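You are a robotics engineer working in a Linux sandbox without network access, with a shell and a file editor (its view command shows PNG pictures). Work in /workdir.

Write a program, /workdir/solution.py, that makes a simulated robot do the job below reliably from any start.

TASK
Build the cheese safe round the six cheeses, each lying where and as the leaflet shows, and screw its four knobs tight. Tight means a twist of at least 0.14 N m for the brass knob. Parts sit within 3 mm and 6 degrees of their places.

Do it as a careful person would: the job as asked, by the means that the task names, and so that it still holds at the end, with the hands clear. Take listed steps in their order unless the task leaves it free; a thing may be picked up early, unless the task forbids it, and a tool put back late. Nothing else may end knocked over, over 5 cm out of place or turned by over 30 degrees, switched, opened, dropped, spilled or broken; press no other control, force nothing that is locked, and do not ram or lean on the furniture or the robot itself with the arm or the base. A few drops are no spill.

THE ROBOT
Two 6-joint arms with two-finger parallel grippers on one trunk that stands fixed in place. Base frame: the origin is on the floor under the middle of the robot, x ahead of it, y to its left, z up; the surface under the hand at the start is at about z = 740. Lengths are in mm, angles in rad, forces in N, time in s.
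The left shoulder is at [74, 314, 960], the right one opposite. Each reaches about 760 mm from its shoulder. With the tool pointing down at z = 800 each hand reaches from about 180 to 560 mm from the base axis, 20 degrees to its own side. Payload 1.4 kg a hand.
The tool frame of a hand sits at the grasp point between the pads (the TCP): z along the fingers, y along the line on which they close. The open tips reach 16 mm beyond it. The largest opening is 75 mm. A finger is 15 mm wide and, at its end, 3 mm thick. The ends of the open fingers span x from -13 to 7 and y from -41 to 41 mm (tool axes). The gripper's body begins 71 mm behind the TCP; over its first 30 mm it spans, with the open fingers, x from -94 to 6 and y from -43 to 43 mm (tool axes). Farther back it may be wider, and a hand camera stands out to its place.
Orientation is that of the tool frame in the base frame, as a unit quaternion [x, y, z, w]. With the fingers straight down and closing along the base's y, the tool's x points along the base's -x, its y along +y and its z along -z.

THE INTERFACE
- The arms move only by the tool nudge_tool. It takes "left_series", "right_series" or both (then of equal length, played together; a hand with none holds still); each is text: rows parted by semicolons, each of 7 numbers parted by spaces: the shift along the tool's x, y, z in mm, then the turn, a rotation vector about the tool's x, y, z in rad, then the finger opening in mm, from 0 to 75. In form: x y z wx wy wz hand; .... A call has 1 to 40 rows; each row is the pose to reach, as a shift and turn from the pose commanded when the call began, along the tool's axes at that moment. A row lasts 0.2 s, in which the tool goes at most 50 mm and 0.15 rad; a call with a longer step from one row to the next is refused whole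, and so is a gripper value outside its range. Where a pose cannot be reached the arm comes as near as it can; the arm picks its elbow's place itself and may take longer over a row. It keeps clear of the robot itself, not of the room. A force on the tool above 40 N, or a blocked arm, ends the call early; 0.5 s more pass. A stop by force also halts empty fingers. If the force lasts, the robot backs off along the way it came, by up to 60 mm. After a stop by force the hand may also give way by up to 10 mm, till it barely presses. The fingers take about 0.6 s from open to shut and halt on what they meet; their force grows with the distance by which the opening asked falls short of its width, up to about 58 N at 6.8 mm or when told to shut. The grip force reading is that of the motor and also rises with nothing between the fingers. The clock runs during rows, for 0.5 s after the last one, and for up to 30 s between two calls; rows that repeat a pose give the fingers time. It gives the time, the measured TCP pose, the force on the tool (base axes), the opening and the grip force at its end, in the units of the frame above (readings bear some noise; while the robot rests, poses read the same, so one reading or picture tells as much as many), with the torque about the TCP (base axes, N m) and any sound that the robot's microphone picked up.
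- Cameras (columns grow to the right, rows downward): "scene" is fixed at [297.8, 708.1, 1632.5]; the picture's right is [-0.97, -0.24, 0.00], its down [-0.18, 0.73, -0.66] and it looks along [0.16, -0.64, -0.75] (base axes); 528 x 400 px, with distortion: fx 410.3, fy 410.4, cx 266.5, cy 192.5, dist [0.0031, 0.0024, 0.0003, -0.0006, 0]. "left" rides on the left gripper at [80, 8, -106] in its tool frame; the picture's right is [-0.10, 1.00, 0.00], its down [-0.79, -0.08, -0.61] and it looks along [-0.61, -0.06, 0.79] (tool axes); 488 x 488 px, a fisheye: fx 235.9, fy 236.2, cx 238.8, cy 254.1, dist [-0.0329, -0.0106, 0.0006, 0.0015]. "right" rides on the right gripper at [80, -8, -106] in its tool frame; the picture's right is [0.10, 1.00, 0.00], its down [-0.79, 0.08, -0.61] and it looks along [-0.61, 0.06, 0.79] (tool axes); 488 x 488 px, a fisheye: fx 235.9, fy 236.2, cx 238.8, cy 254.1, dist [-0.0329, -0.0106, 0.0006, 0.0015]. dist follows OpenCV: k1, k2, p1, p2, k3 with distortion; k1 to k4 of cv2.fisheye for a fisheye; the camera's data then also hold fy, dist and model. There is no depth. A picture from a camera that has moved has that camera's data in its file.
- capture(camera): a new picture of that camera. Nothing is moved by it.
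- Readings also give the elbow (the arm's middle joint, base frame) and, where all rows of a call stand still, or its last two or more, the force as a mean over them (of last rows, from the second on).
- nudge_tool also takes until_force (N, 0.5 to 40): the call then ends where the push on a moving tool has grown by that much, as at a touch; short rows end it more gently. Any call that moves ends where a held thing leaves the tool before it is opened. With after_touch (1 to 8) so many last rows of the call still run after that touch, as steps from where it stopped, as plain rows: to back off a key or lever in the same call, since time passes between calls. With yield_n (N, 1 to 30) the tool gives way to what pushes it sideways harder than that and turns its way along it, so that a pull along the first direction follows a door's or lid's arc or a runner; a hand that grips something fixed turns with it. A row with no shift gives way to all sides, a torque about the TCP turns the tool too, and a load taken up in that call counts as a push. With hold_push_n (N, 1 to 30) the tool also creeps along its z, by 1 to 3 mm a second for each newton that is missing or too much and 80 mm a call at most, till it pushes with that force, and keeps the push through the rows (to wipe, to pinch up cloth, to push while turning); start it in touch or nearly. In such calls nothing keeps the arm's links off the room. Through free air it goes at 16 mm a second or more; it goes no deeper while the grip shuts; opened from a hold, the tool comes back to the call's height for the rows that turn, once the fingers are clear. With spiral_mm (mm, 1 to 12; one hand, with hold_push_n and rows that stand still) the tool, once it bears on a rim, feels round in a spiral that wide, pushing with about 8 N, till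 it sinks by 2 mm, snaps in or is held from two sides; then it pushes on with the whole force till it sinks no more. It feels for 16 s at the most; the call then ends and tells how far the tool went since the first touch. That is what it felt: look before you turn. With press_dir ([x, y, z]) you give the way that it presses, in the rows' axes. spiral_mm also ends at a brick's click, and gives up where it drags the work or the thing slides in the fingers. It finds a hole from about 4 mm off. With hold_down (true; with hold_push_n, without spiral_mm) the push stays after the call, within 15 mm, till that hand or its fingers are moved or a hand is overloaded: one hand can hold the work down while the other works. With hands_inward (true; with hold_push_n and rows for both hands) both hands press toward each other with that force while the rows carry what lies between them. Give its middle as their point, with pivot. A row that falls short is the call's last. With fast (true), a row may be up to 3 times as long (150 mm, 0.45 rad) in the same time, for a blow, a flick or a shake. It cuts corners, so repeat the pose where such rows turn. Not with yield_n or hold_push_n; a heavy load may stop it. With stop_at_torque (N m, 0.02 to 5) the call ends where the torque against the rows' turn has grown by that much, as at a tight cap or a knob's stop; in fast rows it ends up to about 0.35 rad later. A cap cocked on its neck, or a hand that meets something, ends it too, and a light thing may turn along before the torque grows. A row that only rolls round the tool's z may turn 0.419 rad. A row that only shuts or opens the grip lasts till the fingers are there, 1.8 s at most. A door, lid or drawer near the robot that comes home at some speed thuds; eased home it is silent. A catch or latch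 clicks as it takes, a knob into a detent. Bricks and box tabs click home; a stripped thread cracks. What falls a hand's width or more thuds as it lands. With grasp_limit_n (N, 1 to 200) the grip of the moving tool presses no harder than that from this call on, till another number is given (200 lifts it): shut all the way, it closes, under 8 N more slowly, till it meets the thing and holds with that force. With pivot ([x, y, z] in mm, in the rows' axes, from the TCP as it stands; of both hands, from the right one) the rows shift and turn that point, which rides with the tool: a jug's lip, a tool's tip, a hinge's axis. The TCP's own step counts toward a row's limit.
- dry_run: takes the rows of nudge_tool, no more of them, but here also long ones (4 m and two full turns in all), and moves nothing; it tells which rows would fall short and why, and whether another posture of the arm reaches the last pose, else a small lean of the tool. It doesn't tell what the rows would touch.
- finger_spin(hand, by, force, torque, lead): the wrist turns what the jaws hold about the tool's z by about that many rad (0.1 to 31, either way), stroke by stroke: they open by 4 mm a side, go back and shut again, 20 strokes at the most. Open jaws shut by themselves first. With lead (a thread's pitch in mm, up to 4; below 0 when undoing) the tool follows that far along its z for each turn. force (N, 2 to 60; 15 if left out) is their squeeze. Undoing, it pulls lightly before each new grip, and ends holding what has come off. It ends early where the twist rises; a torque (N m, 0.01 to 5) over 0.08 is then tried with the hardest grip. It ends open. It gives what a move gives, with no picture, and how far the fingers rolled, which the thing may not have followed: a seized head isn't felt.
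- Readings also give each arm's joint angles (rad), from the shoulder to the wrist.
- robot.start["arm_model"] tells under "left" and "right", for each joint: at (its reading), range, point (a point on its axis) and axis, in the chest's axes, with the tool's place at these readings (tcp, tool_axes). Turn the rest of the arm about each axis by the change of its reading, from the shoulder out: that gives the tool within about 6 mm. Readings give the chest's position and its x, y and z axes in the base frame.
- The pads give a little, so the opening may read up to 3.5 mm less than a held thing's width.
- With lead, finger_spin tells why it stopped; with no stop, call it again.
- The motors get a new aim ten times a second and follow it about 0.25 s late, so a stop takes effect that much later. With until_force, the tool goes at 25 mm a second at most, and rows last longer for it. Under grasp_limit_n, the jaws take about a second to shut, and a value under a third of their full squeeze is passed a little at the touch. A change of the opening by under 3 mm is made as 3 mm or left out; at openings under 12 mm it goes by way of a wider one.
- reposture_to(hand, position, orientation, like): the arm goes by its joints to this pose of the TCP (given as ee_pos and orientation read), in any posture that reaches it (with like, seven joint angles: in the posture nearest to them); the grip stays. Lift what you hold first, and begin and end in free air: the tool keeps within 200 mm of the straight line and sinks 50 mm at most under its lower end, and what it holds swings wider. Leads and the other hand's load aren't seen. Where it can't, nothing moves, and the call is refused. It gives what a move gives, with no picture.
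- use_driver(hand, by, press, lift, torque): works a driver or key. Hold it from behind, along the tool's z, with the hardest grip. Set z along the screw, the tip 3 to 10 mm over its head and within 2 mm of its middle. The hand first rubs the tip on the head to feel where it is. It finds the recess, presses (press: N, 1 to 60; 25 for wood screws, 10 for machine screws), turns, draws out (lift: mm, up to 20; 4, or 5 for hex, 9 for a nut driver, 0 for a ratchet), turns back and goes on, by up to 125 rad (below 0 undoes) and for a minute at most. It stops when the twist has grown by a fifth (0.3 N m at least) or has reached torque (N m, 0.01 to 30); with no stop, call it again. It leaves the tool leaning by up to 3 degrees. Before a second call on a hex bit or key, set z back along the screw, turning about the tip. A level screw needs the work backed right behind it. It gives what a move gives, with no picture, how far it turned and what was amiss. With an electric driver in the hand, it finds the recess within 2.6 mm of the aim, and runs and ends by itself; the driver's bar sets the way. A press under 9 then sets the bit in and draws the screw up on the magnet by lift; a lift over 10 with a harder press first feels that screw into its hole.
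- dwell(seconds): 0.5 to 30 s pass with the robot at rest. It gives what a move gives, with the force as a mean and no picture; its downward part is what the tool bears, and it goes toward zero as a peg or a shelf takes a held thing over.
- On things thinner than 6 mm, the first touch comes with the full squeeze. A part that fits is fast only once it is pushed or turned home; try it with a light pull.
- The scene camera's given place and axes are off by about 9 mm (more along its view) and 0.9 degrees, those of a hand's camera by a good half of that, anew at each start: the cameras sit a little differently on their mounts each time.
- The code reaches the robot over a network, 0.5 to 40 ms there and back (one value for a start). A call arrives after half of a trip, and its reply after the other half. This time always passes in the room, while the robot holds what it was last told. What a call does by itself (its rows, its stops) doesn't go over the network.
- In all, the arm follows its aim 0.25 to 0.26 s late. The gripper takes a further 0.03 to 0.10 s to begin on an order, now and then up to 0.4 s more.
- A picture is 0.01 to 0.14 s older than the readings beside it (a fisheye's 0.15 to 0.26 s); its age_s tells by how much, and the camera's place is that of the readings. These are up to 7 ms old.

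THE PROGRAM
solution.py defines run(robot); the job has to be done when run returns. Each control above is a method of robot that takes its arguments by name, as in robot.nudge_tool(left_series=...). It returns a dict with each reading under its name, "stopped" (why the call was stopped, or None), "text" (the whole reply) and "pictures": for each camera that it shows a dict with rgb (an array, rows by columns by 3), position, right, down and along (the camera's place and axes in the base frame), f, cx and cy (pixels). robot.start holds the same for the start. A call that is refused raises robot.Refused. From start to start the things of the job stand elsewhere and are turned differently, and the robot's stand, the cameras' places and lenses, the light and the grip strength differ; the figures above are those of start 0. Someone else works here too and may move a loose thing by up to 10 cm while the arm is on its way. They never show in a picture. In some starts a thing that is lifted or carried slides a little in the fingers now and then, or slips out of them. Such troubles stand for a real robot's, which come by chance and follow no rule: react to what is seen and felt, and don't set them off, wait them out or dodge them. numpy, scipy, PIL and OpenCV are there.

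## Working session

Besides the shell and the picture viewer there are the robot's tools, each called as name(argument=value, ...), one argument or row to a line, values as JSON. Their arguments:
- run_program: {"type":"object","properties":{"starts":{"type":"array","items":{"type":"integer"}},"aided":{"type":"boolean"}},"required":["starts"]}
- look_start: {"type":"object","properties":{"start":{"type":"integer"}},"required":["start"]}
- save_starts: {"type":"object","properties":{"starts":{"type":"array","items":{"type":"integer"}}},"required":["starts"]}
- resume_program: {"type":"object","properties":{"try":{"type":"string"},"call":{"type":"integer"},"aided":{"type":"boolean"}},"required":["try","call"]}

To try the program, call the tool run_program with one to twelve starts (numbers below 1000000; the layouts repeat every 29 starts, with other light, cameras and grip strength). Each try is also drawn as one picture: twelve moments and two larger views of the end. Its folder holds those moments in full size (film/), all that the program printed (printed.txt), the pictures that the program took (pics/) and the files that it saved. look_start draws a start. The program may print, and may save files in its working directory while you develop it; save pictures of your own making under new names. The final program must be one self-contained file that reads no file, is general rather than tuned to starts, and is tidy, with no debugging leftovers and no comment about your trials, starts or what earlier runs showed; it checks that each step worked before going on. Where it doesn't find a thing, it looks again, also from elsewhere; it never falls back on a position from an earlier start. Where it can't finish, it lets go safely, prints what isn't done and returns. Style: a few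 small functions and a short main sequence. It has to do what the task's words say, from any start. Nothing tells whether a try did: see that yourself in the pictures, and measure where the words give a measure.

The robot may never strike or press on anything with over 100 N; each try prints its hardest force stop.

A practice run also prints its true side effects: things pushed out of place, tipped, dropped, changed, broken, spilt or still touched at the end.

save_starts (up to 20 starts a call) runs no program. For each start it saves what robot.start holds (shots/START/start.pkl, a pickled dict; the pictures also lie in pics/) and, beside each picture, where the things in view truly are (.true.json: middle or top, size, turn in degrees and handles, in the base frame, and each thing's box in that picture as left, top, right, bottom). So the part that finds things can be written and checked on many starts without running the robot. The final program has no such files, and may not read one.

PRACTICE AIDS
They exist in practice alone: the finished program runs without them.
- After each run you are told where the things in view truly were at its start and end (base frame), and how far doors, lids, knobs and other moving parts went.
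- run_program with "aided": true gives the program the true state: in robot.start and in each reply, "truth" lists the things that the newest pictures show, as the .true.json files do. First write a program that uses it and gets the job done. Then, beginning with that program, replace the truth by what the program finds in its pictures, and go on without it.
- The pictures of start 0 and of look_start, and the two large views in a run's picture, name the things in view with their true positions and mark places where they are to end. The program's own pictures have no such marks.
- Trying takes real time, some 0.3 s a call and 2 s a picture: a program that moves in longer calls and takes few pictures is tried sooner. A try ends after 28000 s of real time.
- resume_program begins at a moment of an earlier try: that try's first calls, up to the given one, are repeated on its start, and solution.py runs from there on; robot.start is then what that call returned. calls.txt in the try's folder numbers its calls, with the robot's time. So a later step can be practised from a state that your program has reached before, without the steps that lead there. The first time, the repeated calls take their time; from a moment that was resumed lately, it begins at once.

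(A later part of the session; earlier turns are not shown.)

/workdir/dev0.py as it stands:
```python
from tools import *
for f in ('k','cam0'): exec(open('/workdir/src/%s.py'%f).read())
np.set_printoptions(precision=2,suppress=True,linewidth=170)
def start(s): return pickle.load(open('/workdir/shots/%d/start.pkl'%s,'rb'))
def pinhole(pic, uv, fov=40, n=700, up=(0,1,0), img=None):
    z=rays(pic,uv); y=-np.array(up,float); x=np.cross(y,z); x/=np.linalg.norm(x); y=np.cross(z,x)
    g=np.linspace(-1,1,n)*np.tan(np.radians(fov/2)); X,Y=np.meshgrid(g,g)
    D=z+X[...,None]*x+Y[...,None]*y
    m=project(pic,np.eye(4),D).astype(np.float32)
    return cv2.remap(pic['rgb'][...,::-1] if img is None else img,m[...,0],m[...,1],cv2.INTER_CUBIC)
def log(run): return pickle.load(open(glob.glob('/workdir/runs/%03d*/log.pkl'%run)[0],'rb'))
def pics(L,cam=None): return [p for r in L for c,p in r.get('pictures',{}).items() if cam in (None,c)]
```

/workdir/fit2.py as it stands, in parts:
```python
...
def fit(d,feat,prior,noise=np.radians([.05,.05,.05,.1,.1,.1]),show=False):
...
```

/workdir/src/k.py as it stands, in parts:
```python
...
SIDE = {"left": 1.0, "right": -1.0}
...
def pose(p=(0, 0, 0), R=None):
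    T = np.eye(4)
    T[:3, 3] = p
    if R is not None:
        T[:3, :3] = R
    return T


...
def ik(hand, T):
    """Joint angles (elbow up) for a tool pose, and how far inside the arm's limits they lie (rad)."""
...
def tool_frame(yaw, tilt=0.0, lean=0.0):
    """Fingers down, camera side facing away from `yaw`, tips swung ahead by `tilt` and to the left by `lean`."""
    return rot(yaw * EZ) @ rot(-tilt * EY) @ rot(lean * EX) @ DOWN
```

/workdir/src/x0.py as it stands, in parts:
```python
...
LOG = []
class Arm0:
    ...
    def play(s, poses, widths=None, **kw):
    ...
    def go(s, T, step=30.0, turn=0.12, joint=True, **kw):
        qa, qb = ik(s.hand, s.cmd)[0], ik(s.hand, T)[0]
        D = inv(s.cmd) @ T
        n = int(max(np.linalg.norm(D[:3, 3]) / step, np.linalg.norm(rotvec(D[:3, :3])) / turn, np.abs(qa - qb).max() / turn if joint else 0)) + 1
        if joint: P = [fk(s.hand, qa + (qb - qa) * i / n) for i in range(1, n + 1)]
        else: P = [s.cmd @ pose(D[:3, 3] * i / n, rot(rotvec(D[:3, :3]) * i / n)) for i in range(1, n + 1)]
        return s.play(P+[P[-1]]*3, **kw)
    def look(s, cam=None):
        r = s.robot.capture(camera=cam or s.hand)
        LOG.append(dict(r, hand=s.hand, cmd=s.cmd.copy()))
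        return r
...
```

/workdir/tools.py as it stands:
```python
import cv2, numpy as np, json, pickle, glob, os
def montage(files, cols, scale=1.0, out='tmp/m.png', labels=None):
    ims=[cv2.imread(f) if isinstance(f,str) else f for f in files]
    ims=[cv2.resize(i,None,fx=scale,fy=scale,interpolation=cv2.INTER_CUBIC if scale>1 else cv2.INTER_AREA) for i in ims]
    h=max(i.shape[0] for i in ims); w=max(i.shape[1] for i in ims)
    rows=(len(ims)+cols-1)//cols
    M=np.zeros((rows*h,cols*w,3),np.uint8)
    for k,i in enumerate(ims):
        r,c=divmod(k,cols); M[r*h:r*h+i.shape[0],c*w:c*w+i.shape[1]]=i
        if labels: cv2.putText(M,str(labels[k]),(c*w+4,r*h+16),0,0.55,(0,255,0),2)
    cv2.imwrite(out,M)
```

run_program(
  starts=[8,17,19],
  aided=true,
)

```text
start 8: the program ran to its end; ended at 157 s after 125 calls; force stops 0; side effects: none; picture: runs/012_start8/film.png
truly, at the start (base frame, mm): marble base middle [489.0, -76.0, 752.0], turned -89.0 degrees; grooved post middle [318.0, 302.0, 820.0], turned 99.0 degrees; grooved post middle [326.0, 252.0, 820.0], turned 99.0 degrees; grooved post middle [334.0, 203.0, 820.0], turned 99.0 degrees; grooved post middle [342.0, 154.0, 820.0], turned 99.0 degrees; short gauze panel middle [448.0, 201.0, 800.0], turned -103.0 degrees; short gauze panel middle [485.0, 192.0, 800.0], turned -103.0 degrees; long gauze panel middle [522.0, 184.0, 800.0], turned -103.0 degrees; long gauze panel middle [559.0, 175.0, 800.0], turned -103.0 degrees; slatted shelf middle [271.0, -467.0, 768.0], turned -82.0 degrees; wooden roof middle [465.0, -390.0, 758.0], turned -81.0 degrees; round white cheese middle [236.0, -65.0, 757.0], turned 138.0 degrees; pyramid cheese middle [346.0, -184.0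, 759.0], turned -124.0 degrees; round yellow cheese middle [264.0, -206.0, 753.0], turned -42.0 degrees; heart cheese middle [233.0, -318.0, 752.0], turned -71.0 degrees; log cheese middle [268.0, 57.0, 754.0], turned -128.0 degrees
truly, at the end (base frame, mm): marble base middle [489.0, -76.0, 752.0], turned -89.0 degrees; grooved post middle [318.0, 302.0, 820.0], turned 99.0 degrees; grooved post middle [326.0, 252.0, 820.0], turned 99.0 degrees; grooved post middle [334.0, 203.0, 820.0], turned 99.0 degrees; grooved post middle [342.0, 154.0, 820.0], turned 99.0 degrees; short gauze panel middle [448.0, 201.0, 800.0], turned -103.0 degrees; short gauze panel middle [485.0, 192.0, 800.0], turned -103.0 degrees; long gauze panel middle [522.0, 184.0, 800.0], turned -103.0 degrees; long gauze panel middle [559.0, 175.0, 800.0], turned -103.0 degrees; slatted shelf middle [271.0, -467.0, 768.0], turned -82.0 degrees; wooden roof middle [465.0, -390.0, 758.0], turned -81.0 degrees; round white cheese middle [236.0, -65.0, 757.0], turned 138.0 degrees; pyramid cheese middle [346.0, -184.0, 759.0], turned -124.0 degrees; round yellow cheese middle [264.0, -206.0, 753.0], turned -42.0 degrees; heart cheese middle [233.0, -318.0, 752.0], turned -71.0 degrees; log cheese middle [268.0, 57.0, 754.0], turned -128.0 degrees
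1798897107.8204072 1798897218.5584188

start 17: the program ran to its end; ended at 153 s after 125 calls; force stops 0; side effects: none; picture: runs/012_start17/film.png
truly, at the start (base frame, mm): marble base middle [534.0, -32.0, 752.0], turned -92.0 degrees; grooved post middle [375.0, 410.0, 820.0], turned 90.0 degrees; grooved post middle [375.0, 360.0, 820.0], turned 90.0 degrees; grooved post middle [375.0, 310.0, 820.0], turned 90.0 degrees; grooved post middle [375.0, 260.0, 820.0], turned 90.0 degrees; short gauze panel middle [483.0, 263.0, 800.0], turned -92.0 degrees; short gauze panel middle [521.0, 261.0, 800.0], turned -92.0 degrees; long gauze panel middle [559.0, 260.0, 800.0], turned -92.0 degrees; long gauze panel middle [597.0, 258.0, 800.0], turned -92.0 degrees; slatted shelf middle [330.0, -318.0, 768.0], turned -82.0 degrees; wooden roof middle [517.0, -298.0, 758.0], turned -88.0 degrees; round white cheese middle [279.0, 280.0, 757.0], turned 4.0 degrees; pyramid cheese middle [330.0, -153.0, 759.0], turned 29.0 degrees; round yellow cheese middle [268.0, 51.0, 753.0], turned -115.0 degrees; heart cheese middle [324.0, -61.0, 752.0], turned 180.0 degrees; log cheese middle [701.0, 96.0, 754.0], turned -47.0 degrees
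truly, at the end (base frame, mm): marble base middle [534.0, -32.0, 752.0], turned -92.0 degrees; grooved post middle [375.0, 410.0, 820.0], turned 90.0 degrees; grooved post middle [375.0, 360.0, 820.0], turned 90.0 degrees; grooved post middle [375.0, 310.0, 820.0], turned 90.0 degrees; grooved post middle [375.0, 260.0, 820.0], turned 90.0 degrees; short gauze panel middle [483.0, 263.0, 800.0], turned -92.0 degrees; short gauze panel middle [521.0, 261.0, 800.0], turned -92.0 degrees; long gauze panel middle [559.0, 260.0, 800.0], turned -92.0 degrees; long gauze panel middle [597.0, 258.0, 800.0], turned -92.0 degrees; slatted shelf middle [330.0, -318.0, 768.0], turned -82.0 degrees; wooden roof middle [517.0, -298.0, 758.0], turned -88.0 degrees; round white cheese middle [279.0, 280.0, 757.0], turned 4.0 degrees; pyramid cheese middle [330.0, -153.0, 759.0], turned 29.0 degrees; round yellow cheese middle [268.0, 51.0, 753.0], turned -115.0 degrees; heart cheese middle [324.0, -61.0, 752.0], turned 180.0 degrees; log cheese middle [701.0, 96.0, 754.0], turned -47.0 degrees
1798897107.8249345 1798897215.38103

start 19: the program ran to its end; ended at 151 s after 125 calls; force stops 0; side effects: none; picture: runs/012_start19/film.png
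truly, at the start (base frame, mm): marble base middle [530.0, -65.0, 752.0], turned -176.0 degrees; grooved post middle [351.0, 297.0, 820.0], turned 76.0 degrees; grooved post middle [338.0, 248.0, 820.0], turned 76.0 degrees; grooved post middle [326.0, 200.0, 820.0], turned 76.0 degrees; grooved post middle [313.0, 151.0, 820.0], turned 76.0 degrees; short gauze panel middle [462.0, 173.0, 800.0], turned -96.0 degrees; short gauze panel middle [500.0, 170.0, 800.0], turned -96.0 degrees; long gauze panel middle [537.0, 166.0, 800.0], turned -96.0 degrees; long gauze panel middle [575.0, 162.0, 800.0], turned -96.0 degrees; slatted shelf middle [263.0, -383.0, 768.0], turned -94.0 degrees; wooden roof middle [507.0, -434.0, 758.0], turned -87.0 degrees; round white cheese middle [218.0, -48.0, 757.0], turned 6.0 degrees; pyramid cheese middle [224.0, -201.0, 759.0], turned 147.0 degrees; round yellow cheese middle [375.0, -228.0, 753.0], turned -144.0 degrees; heart cheese middle [299.0, -224.0, 752.0], turned 174.0 degrees; log cheese middle [309.0, 81.0, 754.0], turned 96.0 degrees
truly, at the end (base frame, mm): marble base middle [530.0, -65.0, 752.0], turned -176.0 degrees; grooved post middle [351.0, 297.0, 820.0], turned 76.0 degrees; grooved post middle [338.0, 248.0, 820.0], turned 76.0 degrees; grooved post middle [326.0, 200.0, 820.0], turned 76.0 degrees; grooved post middle [313.0, 151.0, 820.0], turned 76.0 degrees; short gauze panel middle [462.0, 173.0, 800.0], turned -96.0 degrees; short gauze panel middle [500.0, 170.0, 800.0], turned -96.0 degrees; long gauze panel middle [537.0, 166.0, 800.0], turned -96.0 degrees; long gauze panel middle [575.0, 162.0, 800.0], turned -96.0 degrees; slatted shelf middle [263.0, -383.0, 768.0], turned -94.0 degrees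; wooden roof middle [507.0, -434.0, 758.0], turned -87.0 degrees; round white cheese middle [218.0, -48.0, 757.0], turned 6.0 degrees; pyramid cheese middle [224.0, -201.0, 759.0], turned 147.0 degrees; round yellow cheese middle [375.0, -228.0, 753.0], turned -144.0 degrees; heart cheese middle [299.0, -224.0, 752.0], turned 174.0 degrees; log cheese middle [309.0, 81.0, 754.0], turned 96.0 degrees
1798897106.5754356 1798897213.710541
```

```bash
cd /workdir; export OMP_NUM_THREADS=1; sed -i "s/,'per view',\[v\['n'\] for v in V\])/,'min per view',min(v['n'] for v in V))/" ba.py; (python3 ba.py runs/012_start8 runs/012_start17 > tmp/o1 &  python3 ba.py runs/012_start19 > tmp/o2; wait); cat tmp/o1 tmp/o2; python3 fit2.py runs/012_start19 right
```

```text
obs 16416 median 0.2712366219356849 inl 0.8785331384015594 min per view 67
obs 19744 median 0.2554975042207872 inl 0.8715052674230146 min per view 69
obs 15090 median 0.3048106673718475 inl 0.8640159045725646 min per view 33
obs 19246 median 0.2693026790097876 inl 0.8683882365166787 min per view 35
obs 14666 median 0.3140638121049808 inl 0.8583799263602891 min per view 33
obs 17978 median 0.28230579057253224 inl 0.8534875959506063 min per view 35
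0.16622140331833143 [  2.81  -0.35 -11.45  -0.01   0.03   0.03   0.06]
[-4.62 -1.28  2.64] [-0.14  0.47  0.5  -0.37  0.46  0.2   1.11 -1.66  0.94]
[ 2.8  -1.02  7.64] [ 0.17  0.04 -0.2  -0.08  0.43  0.06  1.21  0.15 -4.08]
[ 0.21 -0.14  0.   -0.18  0.47  0.19] dir [ 1  1 -1  1 -1  1] tau [ 7.22  4.54  0.    0.09 -0.  ] q [-0.4  0.4  1.4  1.3  1.4 -0.1]
[ 0.03  0.05  0.03 -0.12  0.06 -0.02] dir [ 1 -1  1 -1  1  1] tau [ 7.42  4.87  0.34 -0.03  0.  ] q [-0.1  0.3  1.5  1.   1.6  0.1]
[ 0.06 -0.05  0.08 -0.19  0.    0.06] dir [ 1 -1  1  1  1 -1] tau [ 6.37  4.74  0.21 -0.05  0.  ] q [ 0.1  0.2  1.6  1.1  1.7 -0.2]
[ 0.21  0.01 -0.09 -0.01  0.04  0.04] dir [-1 -1  1  0  1  1] tau [ 5.13  4.71  0.18 -0.08  0.  ] q [ 0.   0.1  1.8  1.1  1.7 -0. ]
[-0.07 -0.01 -0.19  0.12  0.06 -0.05] dir [ 1  1 -1 -1 -1 -1] tau [ 6.28  4.94  0.4   0.06 -0.  ] q [ 0.5  0.2  1.7  1.   1.4 -0.3]
[ 0.   -0.12 -0.03  0.07 -0.26 -0.01] dir [ 1  1 -1  1  1 -1] tau [6.85 5.01 0.48 0.   0.  ] q [ 0.7  0.2  1.5  1.   1.5 -0.4]
[-0.17  0.11 -0.02  0.17  0.01 -0.03] dir [-1  1 -1 -1 -1  1] tau [8.26 5.19 0.67 0.06 0.  ] q [ 0.3  0.4  1.3  0.9  1.4 -0.3]
[ 0.05  0.11 -0.    0.02  0.08 -0.03] dir [-1  1 -1  1 -1 -1] tau [ 9.75  4.85  0.39  0.2  -0.01] q [ 0.3  0.7  0.9  1.2  1.1 -0.5]
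[ 0.04 -0.05  0.03 -0.06  0.04 -0.05] dir [-1 -1  1  1  1 -1] tau [ 7.37  4.6   0.06  0.1  -0.  ] q [ 0.2  0.4  1.4  1.3  1.3 -1. ]
[-0.01  0.01  0.01 -0.05  0.26  0.07] dir [-1  1 -1  1 -1 -1] tau [ 8.53  4.63  0.12  0.24 -0.  ] q [-0.1  0.6  1.2  1.3  1.  -1.1]
[-0.12  0.01 -0.06  0.08 -0.15 -0.04] dir [ 1 -1  1  0  1 -1] tau [6.17 4.55 0.01 0.07 0.  ] q [ 0.2  0.2  1.6  1.3  1.4 -1.6]
[ 0.04  0.04  0.07  0.13 -0.19  0.  ] dir [-1  1 -1 -1  1  1] tau [ 8.52  4.82  0.29 -0.05  0.01] q [ 0.   0.5  1.2  1.2  1.6 -1.6]
[-0.06 -0.04 -0.07 -0.   -0.06 -0.13] dir [ 1 -1  1 -1 -1  1] tau [5.58 4.88 0.36 0.07 0.  ] q [ 0.4  0.1  1.8  1.   1.4 -1.2]
[ 0.01 -0.03  0.02 -0.06  0.16  0.06] dir [-1 -1  1 -1 -1  1] tau [4.85 4.94 0.46 0.15 0.  ] q [ 0.  -0.   2.   0.8  1.2 -0.9]
[-0.02 -0.24 -0.06  0.07 -0.14  0.  ] dir [ 1 -1  1  1  1  1] tau [ 2.53  4.88  0.36 -0.04  0.01] q [ 0.2 -0.3  2.   1.2  1.6 -0.9]
[ 0.15  0.01 -0.04 -0.    0.05 -0.12] dir [-1  1 -1 -1  1  1] tau [ 5.58  5.18  0.67 -0.09  0.  ] q [-0.   0.1  1.9  0.7  1.8  0.1]
[ 0.08 -0.02  0.01 -0.05  0.03 -0.04] dir [ 1 -1  1 -1 -1  1] tau [ 4.94  5.22  0.72 -0.04 -0.  ] q [ 0.3 -0.   2.   0.6  1.7  0.3]
[ 0.05 -0.07  0.08 -0.01  0.03 -0.09] dir [ 1  1 -1  1  1  1] tau [ 5.64  4.91  0.38 -0.06 -0.  ] q [0.3 0.1 1.8 1.  1.7 1. ]
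[ 0.08 -0.07  0.14 -0.08 -0.02 -0.06] dir [-1  1 -1  1  1  1] tau [ 5.78  4.73  0.2  -0.12 -0.  ] q [0.3 0.1 1.6 1.2 1.8 1.1]
[ 0.03  0.01 -0.08  0.12  0.11  0.06] dir [ 1  1 -1  1 -1 -1] tau [ 9.07  4.69  0.15  0.1  -0.  ] q [0.7 0.6 1.1 1.2 1.4 0.8]
[-0.05  0.01 -0.04 -0.13 -0.23  0.01] dir [ 1 -1  1  1  1 -1] tau [ 8.03  4.53  0.03 -0.08  0.  ] q [0.9 0.5 1.2 1.4 1.8 0.5]
[-0.08  0.08  0.09 -0.08 -0.14  0.02] dir [-1 -1  1 -1  1 -1] tau [ 8.02  4.66  0.17 -0.15  0.01] q [0.3 0.5 1.2 1.3 1.9 0.4]
[ 0.03  0.06 -0.11  0.05 -0.2  -0.01] dir [ 1 -1  1 -1  1  1] tau [ 7.91  4.94  0.4  -0.17 -0.  ] q [0.9 0.4 1.4 1.  2.  1.1]
[0.   0.16 0.14 0.24 0.21 0.08] dir [-1  1 -1  1 -1  1] tau [ 9.56  4.7   0.33 -0.04 -0.01] q [0.2 0.7 0.8 1.4 1.7 1.4]
[ 0.06  0.13 -0.06  0.02  0.02  0.05] dir [-1 -1 -1 -1 -1 -1] tau [ 8.42  4.7   0.16 -0.01  0.  ] q [0.5 0.5 1.2 1.2 1.6 0.1]
[-0.12 -0.03  0.01 -0.07 -0.08 -0.02] dir [1 1 1 1 1 1] tau [ 8.4   4.71  0.18 -0.   -0.  ] q [0.5 0.5 1.2 1.2 1.6 0.1]
[-0.15  0.05 -0.05  0.11 -0.07 -0.03] dir [1 1 1 0 1 1] tau [ 8.39  4.71  0.18 -0.01  0.  ] q [0.5 0.5 1.2 1.2 1.6 0.1]
[-0.13  0.01  0.11 -0.06 -0.04 -0.01] dir [1 1 1 1 1 1] tau [ 8.38  4.71  0.18 -0.01  0.  ] q [0.5 0.5 1.2 1.2 1.6 0.1]
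[-0.15  0.02  0.08 -0.04 -0.05 -0.01] dir [1 1 1 1 1 1] tau [ 8.38  4.71  0.18 -0.01  0.  ] q [0.5 0.5 1.2 1.2 1.6 0.1]
```

```bash
cd /workdir; cat > fit3.py <<'E'
from fit2 import *
D=np.diag; I=np.eye(6); r=np.radians
models={'off':(lambda v:I,[.05]*6),
'off+c':(lambda v:np.c_[I,D(v['tau'])],[.05]*6+[.003]*3+[.03]*3),
'off+c+b':(lambda v:np.c_[I,D(v['tau']),D(v['dir'])],[.05]*6+[.003]*3+[.03]*3+[.01]*6),
'off+c+b+g':(lambda v:np.c_[I,D(v['tau']),D(v['dir']),D(v['q']-[0,.3,1.5,1.1,1.57,0])],[.05]*6+[.003]*3+[.03]*3+[.01]*6+[.01]*6),
'off+c+b+s':(lambda v:np.c_[I,D(v['tau']),D(v['dir']),D(np.tanh(v['tau']/.03))*[0,0,0,1,1,0]],[.05]*6+[.003]*3+[.03]*3+[.01]*6+[.01]*6),
}
for d in sys.argv[1:]:
  for n,(f,p) in models.items():
    V,x,m,chi,dq,F,sd,e=fit(d,f,p,r([.02,.02,.02,.04,.04,.04]))
    print(d,n,'chi %.2f'%chi,'mm',e[:,:3].std(0),np.degrees(e[:,3:].std(0)))
    if n in('off+c+b+g','off+c+b+s'):
      for o in (7,7+m): print('   ',*(np.degrees(x[o+6:o+m]).reshape(-1,6)), x[o:o+3] if n[-1]=='g' else '')
print(*np.degrees(sd[13:7+m]).reshape(-1,6),sd[7:10],np.degrees(sd[10:13]))
E
export OMP_NUM_THREADS=1; python3 fit3.py runs/012_start8 runs/012_start17 runs/012_start19
```

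```text
runs/012_start8 off chi 3.11 mm [1.07 1.46 2.63] [0.11 0.12 0.11]
runs/012_start8 off+c chi 2.00 mm [0.59 0.66 0.94] [0.06 0.08 0.11]
runs/012_start8 off+c+b chi 1.83 mm [0.87 0.61 0.82] [0.06 0.07 0.11]
runs/012_start8 off+c+b+g chi 1.70 mm [1.35 0.82 0.98] [0.06 0.07 0.1 ]
    [-0.42 -0.21  0.39 -0.43 -0.79  5.12] [ 0.    0.05 -0.08  0.34  1.21  1.26] [-0.01 -0.01  0.01 -0.03 -0.04 -0.02] [ 0.15  0.02 -0.15 -0.08  0.29 -0.01] [-1.29  2.4   5.93]
    [ 0.15 -0.4  -0.01 -0.79  0.59 -0.85] [ 0.    0.04  0.09 -0.06  1.52 -0.96] [-0.01 -0.03 -0.02 -0.01 -0.03  0.01] [ 0.1   0.13 -0.13 -0.3   0.21  0.  ] [ 0.45 -0.23  7.17]
runs/012_start8 off+c+b+s chi 1.80 mm [0.98 0.64 0.93] [0.06 0.08 0.11]
    [-0.31 -0.14  0.12 -0.29 -0.81  5.12] [ 0.    0.06 -0.09  0.3   0.71  0.1 ] [ 0.   -0.01  0.   -0.04 -0.04 -0.03] [ 0.    0.    0.    0.05 -0.    0.  ] 
    [ 0.14 -0.54  0.14 -0.83  0.58 -0.87] [ 0.    0.06  0.03  0.2   0.94 -0.63] [-0.01 -0.03 -0.02 -0.01 -0.02  0.01] [0.   0.   0.   0.04 0.02 0.  ] 
runs/012_start17 off chi 3.81 mm [1.13 0.84 1.95] [0.15 0.14 0.12]
runs/012_start17 off+c chi 2.90 mm [1.22 1.28 1.4 ] [0.11 0.1  0.12]
runs/012_start17 off+c+b chi 2.56 mm [0.93 1.35 1.47] [0.11 0.1  0.11]
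runs/012_start17 off+c+b+g chi 2.41 mm [0.91 1.67 1.64] [0.11 0.09 0.11]
    [ 0.53  0.58 -0.79  0.33  2.15 -1.54] [ 0.    0.02  0.07  1.    0.8  -0.3 ] [-0.04 -0.03  0.02 -0.02 -0.01 -0.01] [-0.    0.33  0.31  0.75 -0.35 -0.03] [ -5.24  -2.62 -13.7 ]
    [ 0.79  0.33  0.26 -0.57  2.01  4.1 ] [ 0.    0.05 -0.03  0.44  1.51  1.67] [-0.04 -0.03 -0.01 -0.02 -0.06 -0.  ] [0.15 0.03 0.23 0.4  0.35 0.01] [-2.38  1.16 -0.64]
runs/012_start17 off+c+b+s chi 2.37 mm [0.84 1.03 1.16] [0.1  0.09 0.11]
    [ 0.43  0.41 -0.3   0.29  2.17 -1.55] [0.   0.03 0.03 0.41 0.76 0.16] [-0.04 -0.03  0.01 -0.01 -0.01 -0.02] [0.   0.   0.   0.07 0.11 0.  ] 
    [ 0.96  0.7  -0.27 -0.55  1.98  4.11] [ 0.    0.02  0.07  0.09 -0.38  1.22] [-0.03 -0.03 -0.02 -0.01 -0.05  0.01] [ 0.    0.    0.   -0.02  0.16  0.  ] 
runs/012_start19 off chi 3.38 mm [0.88 1.5  0.78] [0.15 0.19 0.11]
runs/012_start19 off+c chi 2.41 mm [0.74 0.8  1.71] [0.11 0.15 0.1 ]
runs/012_start19 off+c+b chi 2.20 mm [0.56 0.73 1.27] [0.1  0.15 0.1 ]
runs/012_start19 off+c+b+g chi 2.14 mm [0.55 0.67 1.37] [0.1  0.15 0.1 ]
    [-0.53  0.11 -0.43  1.36 -1.73  0.89] [0.   0.05 0.05 0.81 0.7  0.81] [-0.04 -0.01  0.01  0.01 -0.03 -0.01] [-0.02  0.07  0.14  0.53  0.15 -0.03] [-4.4  -1.68  2.91]
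    [ 0.01  0.08 -0.58  1.43  0.13 -4.13] [ 0.    0.06  0.05  0.5  -0.16  0.89] [-0.02 -0.02 -0.01 -0.   -0.03 -0.01] [-0.07 -0.13 -0.06  0.26 -0.67 -0.01] [ 3.02 -1.36  8.22]
runs/012_start19 off+c+b+s chi 2.14 mm [0.68 0.71 1.48] [0.1  0.15 0.1 ]
    [-0.54  0.07 -0.41  1.52 -1.72  0.89] [0.   0.05 0.04 0.22 0.19 1.26] [-0.05 -0.01  0.01  0.01 -0.03 -0.02] [0.   0.   0.   0.1  0.02 0.  ] 
    [-0.01  0.11 -0.69  1.64  0.13 -4.13] [0.   0.05 0.03 0.25 1.03 1.08] [-0.02 -0.03 -0.02  0.   -0.03 -0.02] [0.   0.   0.   0.05 0.03 0.  ] 
[0.04 0.09 0.35 0.16 0.03 0.44] [0.17 0.01 0.07 0.12 0.24 1.52] [0.01 0.01 0.01 0.01 0.01 0.01] [0.57 0.57 0.57 0.02 0.03 0.57] [0.95 0.27 0.27] [0.02 0.27 0.35]
```

```bash
cd /workdir; cat > src/e1.py <<'E'
def run(robot):
    A,B=Arm0(robot,"right"),Arm0(robot,"left")
    LOG.append(robot.start)
    A.go(pose((330,-300,1000),tool_frame(0,0.3))); B.go(pose((330,300,1000),tool_frame(0,0.3)))
    # fingers against the wall
    for H in (A,B):
        H.go(pose((500,SIDE[H.hand]*250,1150),tool_frame(0,1.25)))
        for w in (75,55,35,15,0,75):
            H.width=w; H.play([H.cmd]*6); H.look()
    # each sees the other
    A.go(pose((430,-200,1080),tool_frame(0.3,0.6)))
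    B.go(pose((480,90,1080),tool_frame(0,0.45)))
    A.go(pose((470,-60,1130),tool_frame(1.45,1.0))); A.look()
    B.width=0; B.play([B.cmd]*6); A.look()
    A.go(pose((470,-90,1190),tool_frame(1.45,1.3))); A.look()
    B.go(pose((480,120,1080),tool_frame(-1.0,0.45))); A.look()
    B.width=40; B.go(pose((480,90,1080),tool_frame(1.3,0.1,-0.45))); A.look()
    A.look("scene")
    pickle.dump(LOG,open("log.pkl","wb"))
E
cat src/k.py src/x0.py src/e1.py > solution.py; python3 -c "
from dev0 import *
for h,p,a in [('right',(500,-250,1150),(0,1.25)),('right',(430,-200,1080),(.3,.6)),('left',(480,90,1080),(0,.45)),('right',(470,-60,1130),(1.45,1)),('right',(470,-90,1190),(1.45,1.3)),('left',(480,120,1080),(-1,.45)),('left',(480,90,1080),(1.3,.1,-.45))]: print(ik(h,pose(p,tool_frame(*a))))"
```

```text
(array([ 0.17, -0.14,  1.77,  0.27,  1.73,  0.05]), np.float64(1.2655648342450947))
(array([ 0.26,  0.09,  1.39,  1.06,  1.55, -0.04]), np.float64(0.48069778550061715))
(array([0.5 , 0.83, 0.24, 1.67, 1.78, 0.45]), np.float64(-0.13686300904414794))
(array([ 0.31,  0.58,  0.66,  1.34,  0.7 , -0.87]), np.float64(0.111872499988242))
(array([ 0.16,  0.42,  0.86,  1.08,  0.39, -0.75]), np.float64(0.24253041434386602))
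(array([ 0.36,  0.82,  0.24,  1.71,  1.31, -0.59]), np.float64(-0.1752908903606447))
(array([0.43, 0.43, 0.96, 1.31, 1.73, 1.67]), np.float64(0.22780364123120744))
```

```bash
cd /workdir; sed -i 's/B.go(pose((480,90,1080),tool_frame(0,0.45)))/B.go(pose((450,100,1060),tool_frame(0,0.6)))/; s/(480,120,1080),tool_frame(-1.0,0.45)/(450,110,1060),tool_frame(-1.0,0.6)/; s/(470,-60,1130)/(440,-50,1110)/; s/(470,-90,1190)/(440,-60,1170)/; s/(480,90,1080),tool_frame(1.3/(450,100,1060),tool_frame(1.3/' src/e1.py; cat src/k.py src/x0.py src/e1.py > solution.py; python3 -c "
from dev0 import *
for h,p,a in [('left',(450,100,1060),(0,.6)),('right',(440,-50,1110),(1.45,1)),('right',(440,-60,1170),(1.45,1.3)),('left',(450,110,1060),(-1,.6)),('left',(450,100,1060),(1.3,.1,-.45))]: print(ik(h,pose(p,tool_frame(*a))))"
```

```text
(array([0.54, 0.35, 1.15, 1.11, 1.87, 0.46]), np.float64(0.42128152004040453))
(array([ 0.35,  0.35,  1.09,  1.08,  0.72, -0.81]), np.float64(0.46002434063898834))
(array([ 0.25,  0.22,  1.25,  0.75,  0.46, -0.6 ]), np.float64(0.4207354455443105))
(array([ 0.38,  0.35,  1.14,  1.14,  1.23, -0.54]), np.float64(0.3948247811205827))
(array([0.44, 0.26, 1.29, 1.16, 1.73, 1.68]), np.float64(0.37680473844317675))
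```

run_program(
  starts=[8],
  aided=true,
)

```text
start 8: the program ran to its end; ended at 53 s after 41 calls; force stops 0; side effects: none; picture: runs/013_start8/film.png
truly, at the start (base frame, mm): marble base middle [489.0, -76.0, 752.0], turned -89.0 degrees; grooved post middle [318.0, 302.0, 820.0], turned 99.0 degrees; grooved post middle [326.0, 252.0, 820.0], turned 99.0 degrees; grooved post middle [334.0, 203.0, 820.0], turned 99.0 degrees; grooved post middle [342.0, 154.0, 820.0], turned 99.0 degrees; short gauze panel middle [448.0, 201.0, 800.0], turned -103.0 degrees; short gauze panel middle [485.0, 192.0, 800.0], turned -103.0 degrees; long gauze panel middle [522.0, 184.0, 800.0], turned -103.0 degrees; long gauze panel middle [559.0, 175.0, 800.0], turned -103.0 degrees; slatted shelf middle [271.0, -467.0, 768.0], turned -82.0 degrees; wooden roof middle [465.0, -390.0, 758.0], turned -81.0 degrees; round white cheese middle [236.0, -65.0, 757.0], turned 138.0 degrees; pyramid cheese middle [346.0, -184.0, 759.0], turned -124.0 degrees; round yellow cheese middle [264.0, -206.0, 753.0], turned -42.0 degrees; heart cheese middle [233.0, -318.0, 752.0], turned -71.0 degrees; log cheese middle [268.0, 57.0, 754.0], turned -128.0 degrees
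truly, at the end (base frame, mm): marble base middle [489.0, -76.0, 752.0], turned -89.0 degrees; grooved post middle [318.0, 302.0, 820.0], turned 99.0 degrees; grooved post middle [326.0, 252.0, 820.0], turned 99.0 degrees; grooved post middle [334.0, 203.0, 820.0], turned 99.0 degrees; grooved post middle [342.0, 154.0, 820.0], turned 99.0 degrees; short gauze panel middle [448.0, 201.0, 800.0], turned -103.0 degrees; short gauze panel middle [485.0, 192.0, 800.0], turned -103.0 degrees; long gauze panel middle [522.0, 184.0, 800.0], turned -103.0 degrees; long gauze panel middle [559.0, 175.0, 800.0], turned -103.0 degrees; slatted shelf middle [271.0, -467.0, 768.0], turned -82.0 degrees; wooden roof middle [465.0, -390.0, 758.0], turned -81.0 degrees; round white cheese middle [236.0, -65.0, 757.0], turned 138.0 degrees; pyramid cheese middle [346.0, -184.0, 759.0], turned -124.0 degrees; heart cheese middle [233.0, -318.0, 752.0], turned -71.0 degrees; log cheese middle [268.0, 57.0, 754.0], turned -128.0 degrees; square cheese middle [350.0, -91.0, 752.0], turned 12.0 degrees
```

```bash
cd /workdir; python3 -c "
from dev0 import *
L=log(13);P=[p for p in pics(L[1:]) if p['model']=='fisheye']
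def g(i): return (255*(i/255.)**0.55).astype(np.uint8)
montage([g(P[k]['rgb'][170:440,80:400,::-1]) for k in (0,2,4,6)],2,2.5,'tmp/a.png')
montage([g(p['rgb'][:350,:,::-1][::-1,::-1]) for p in P[12:]],3,1.15,'tmp/b.png')"
```

```text
(no output)
```

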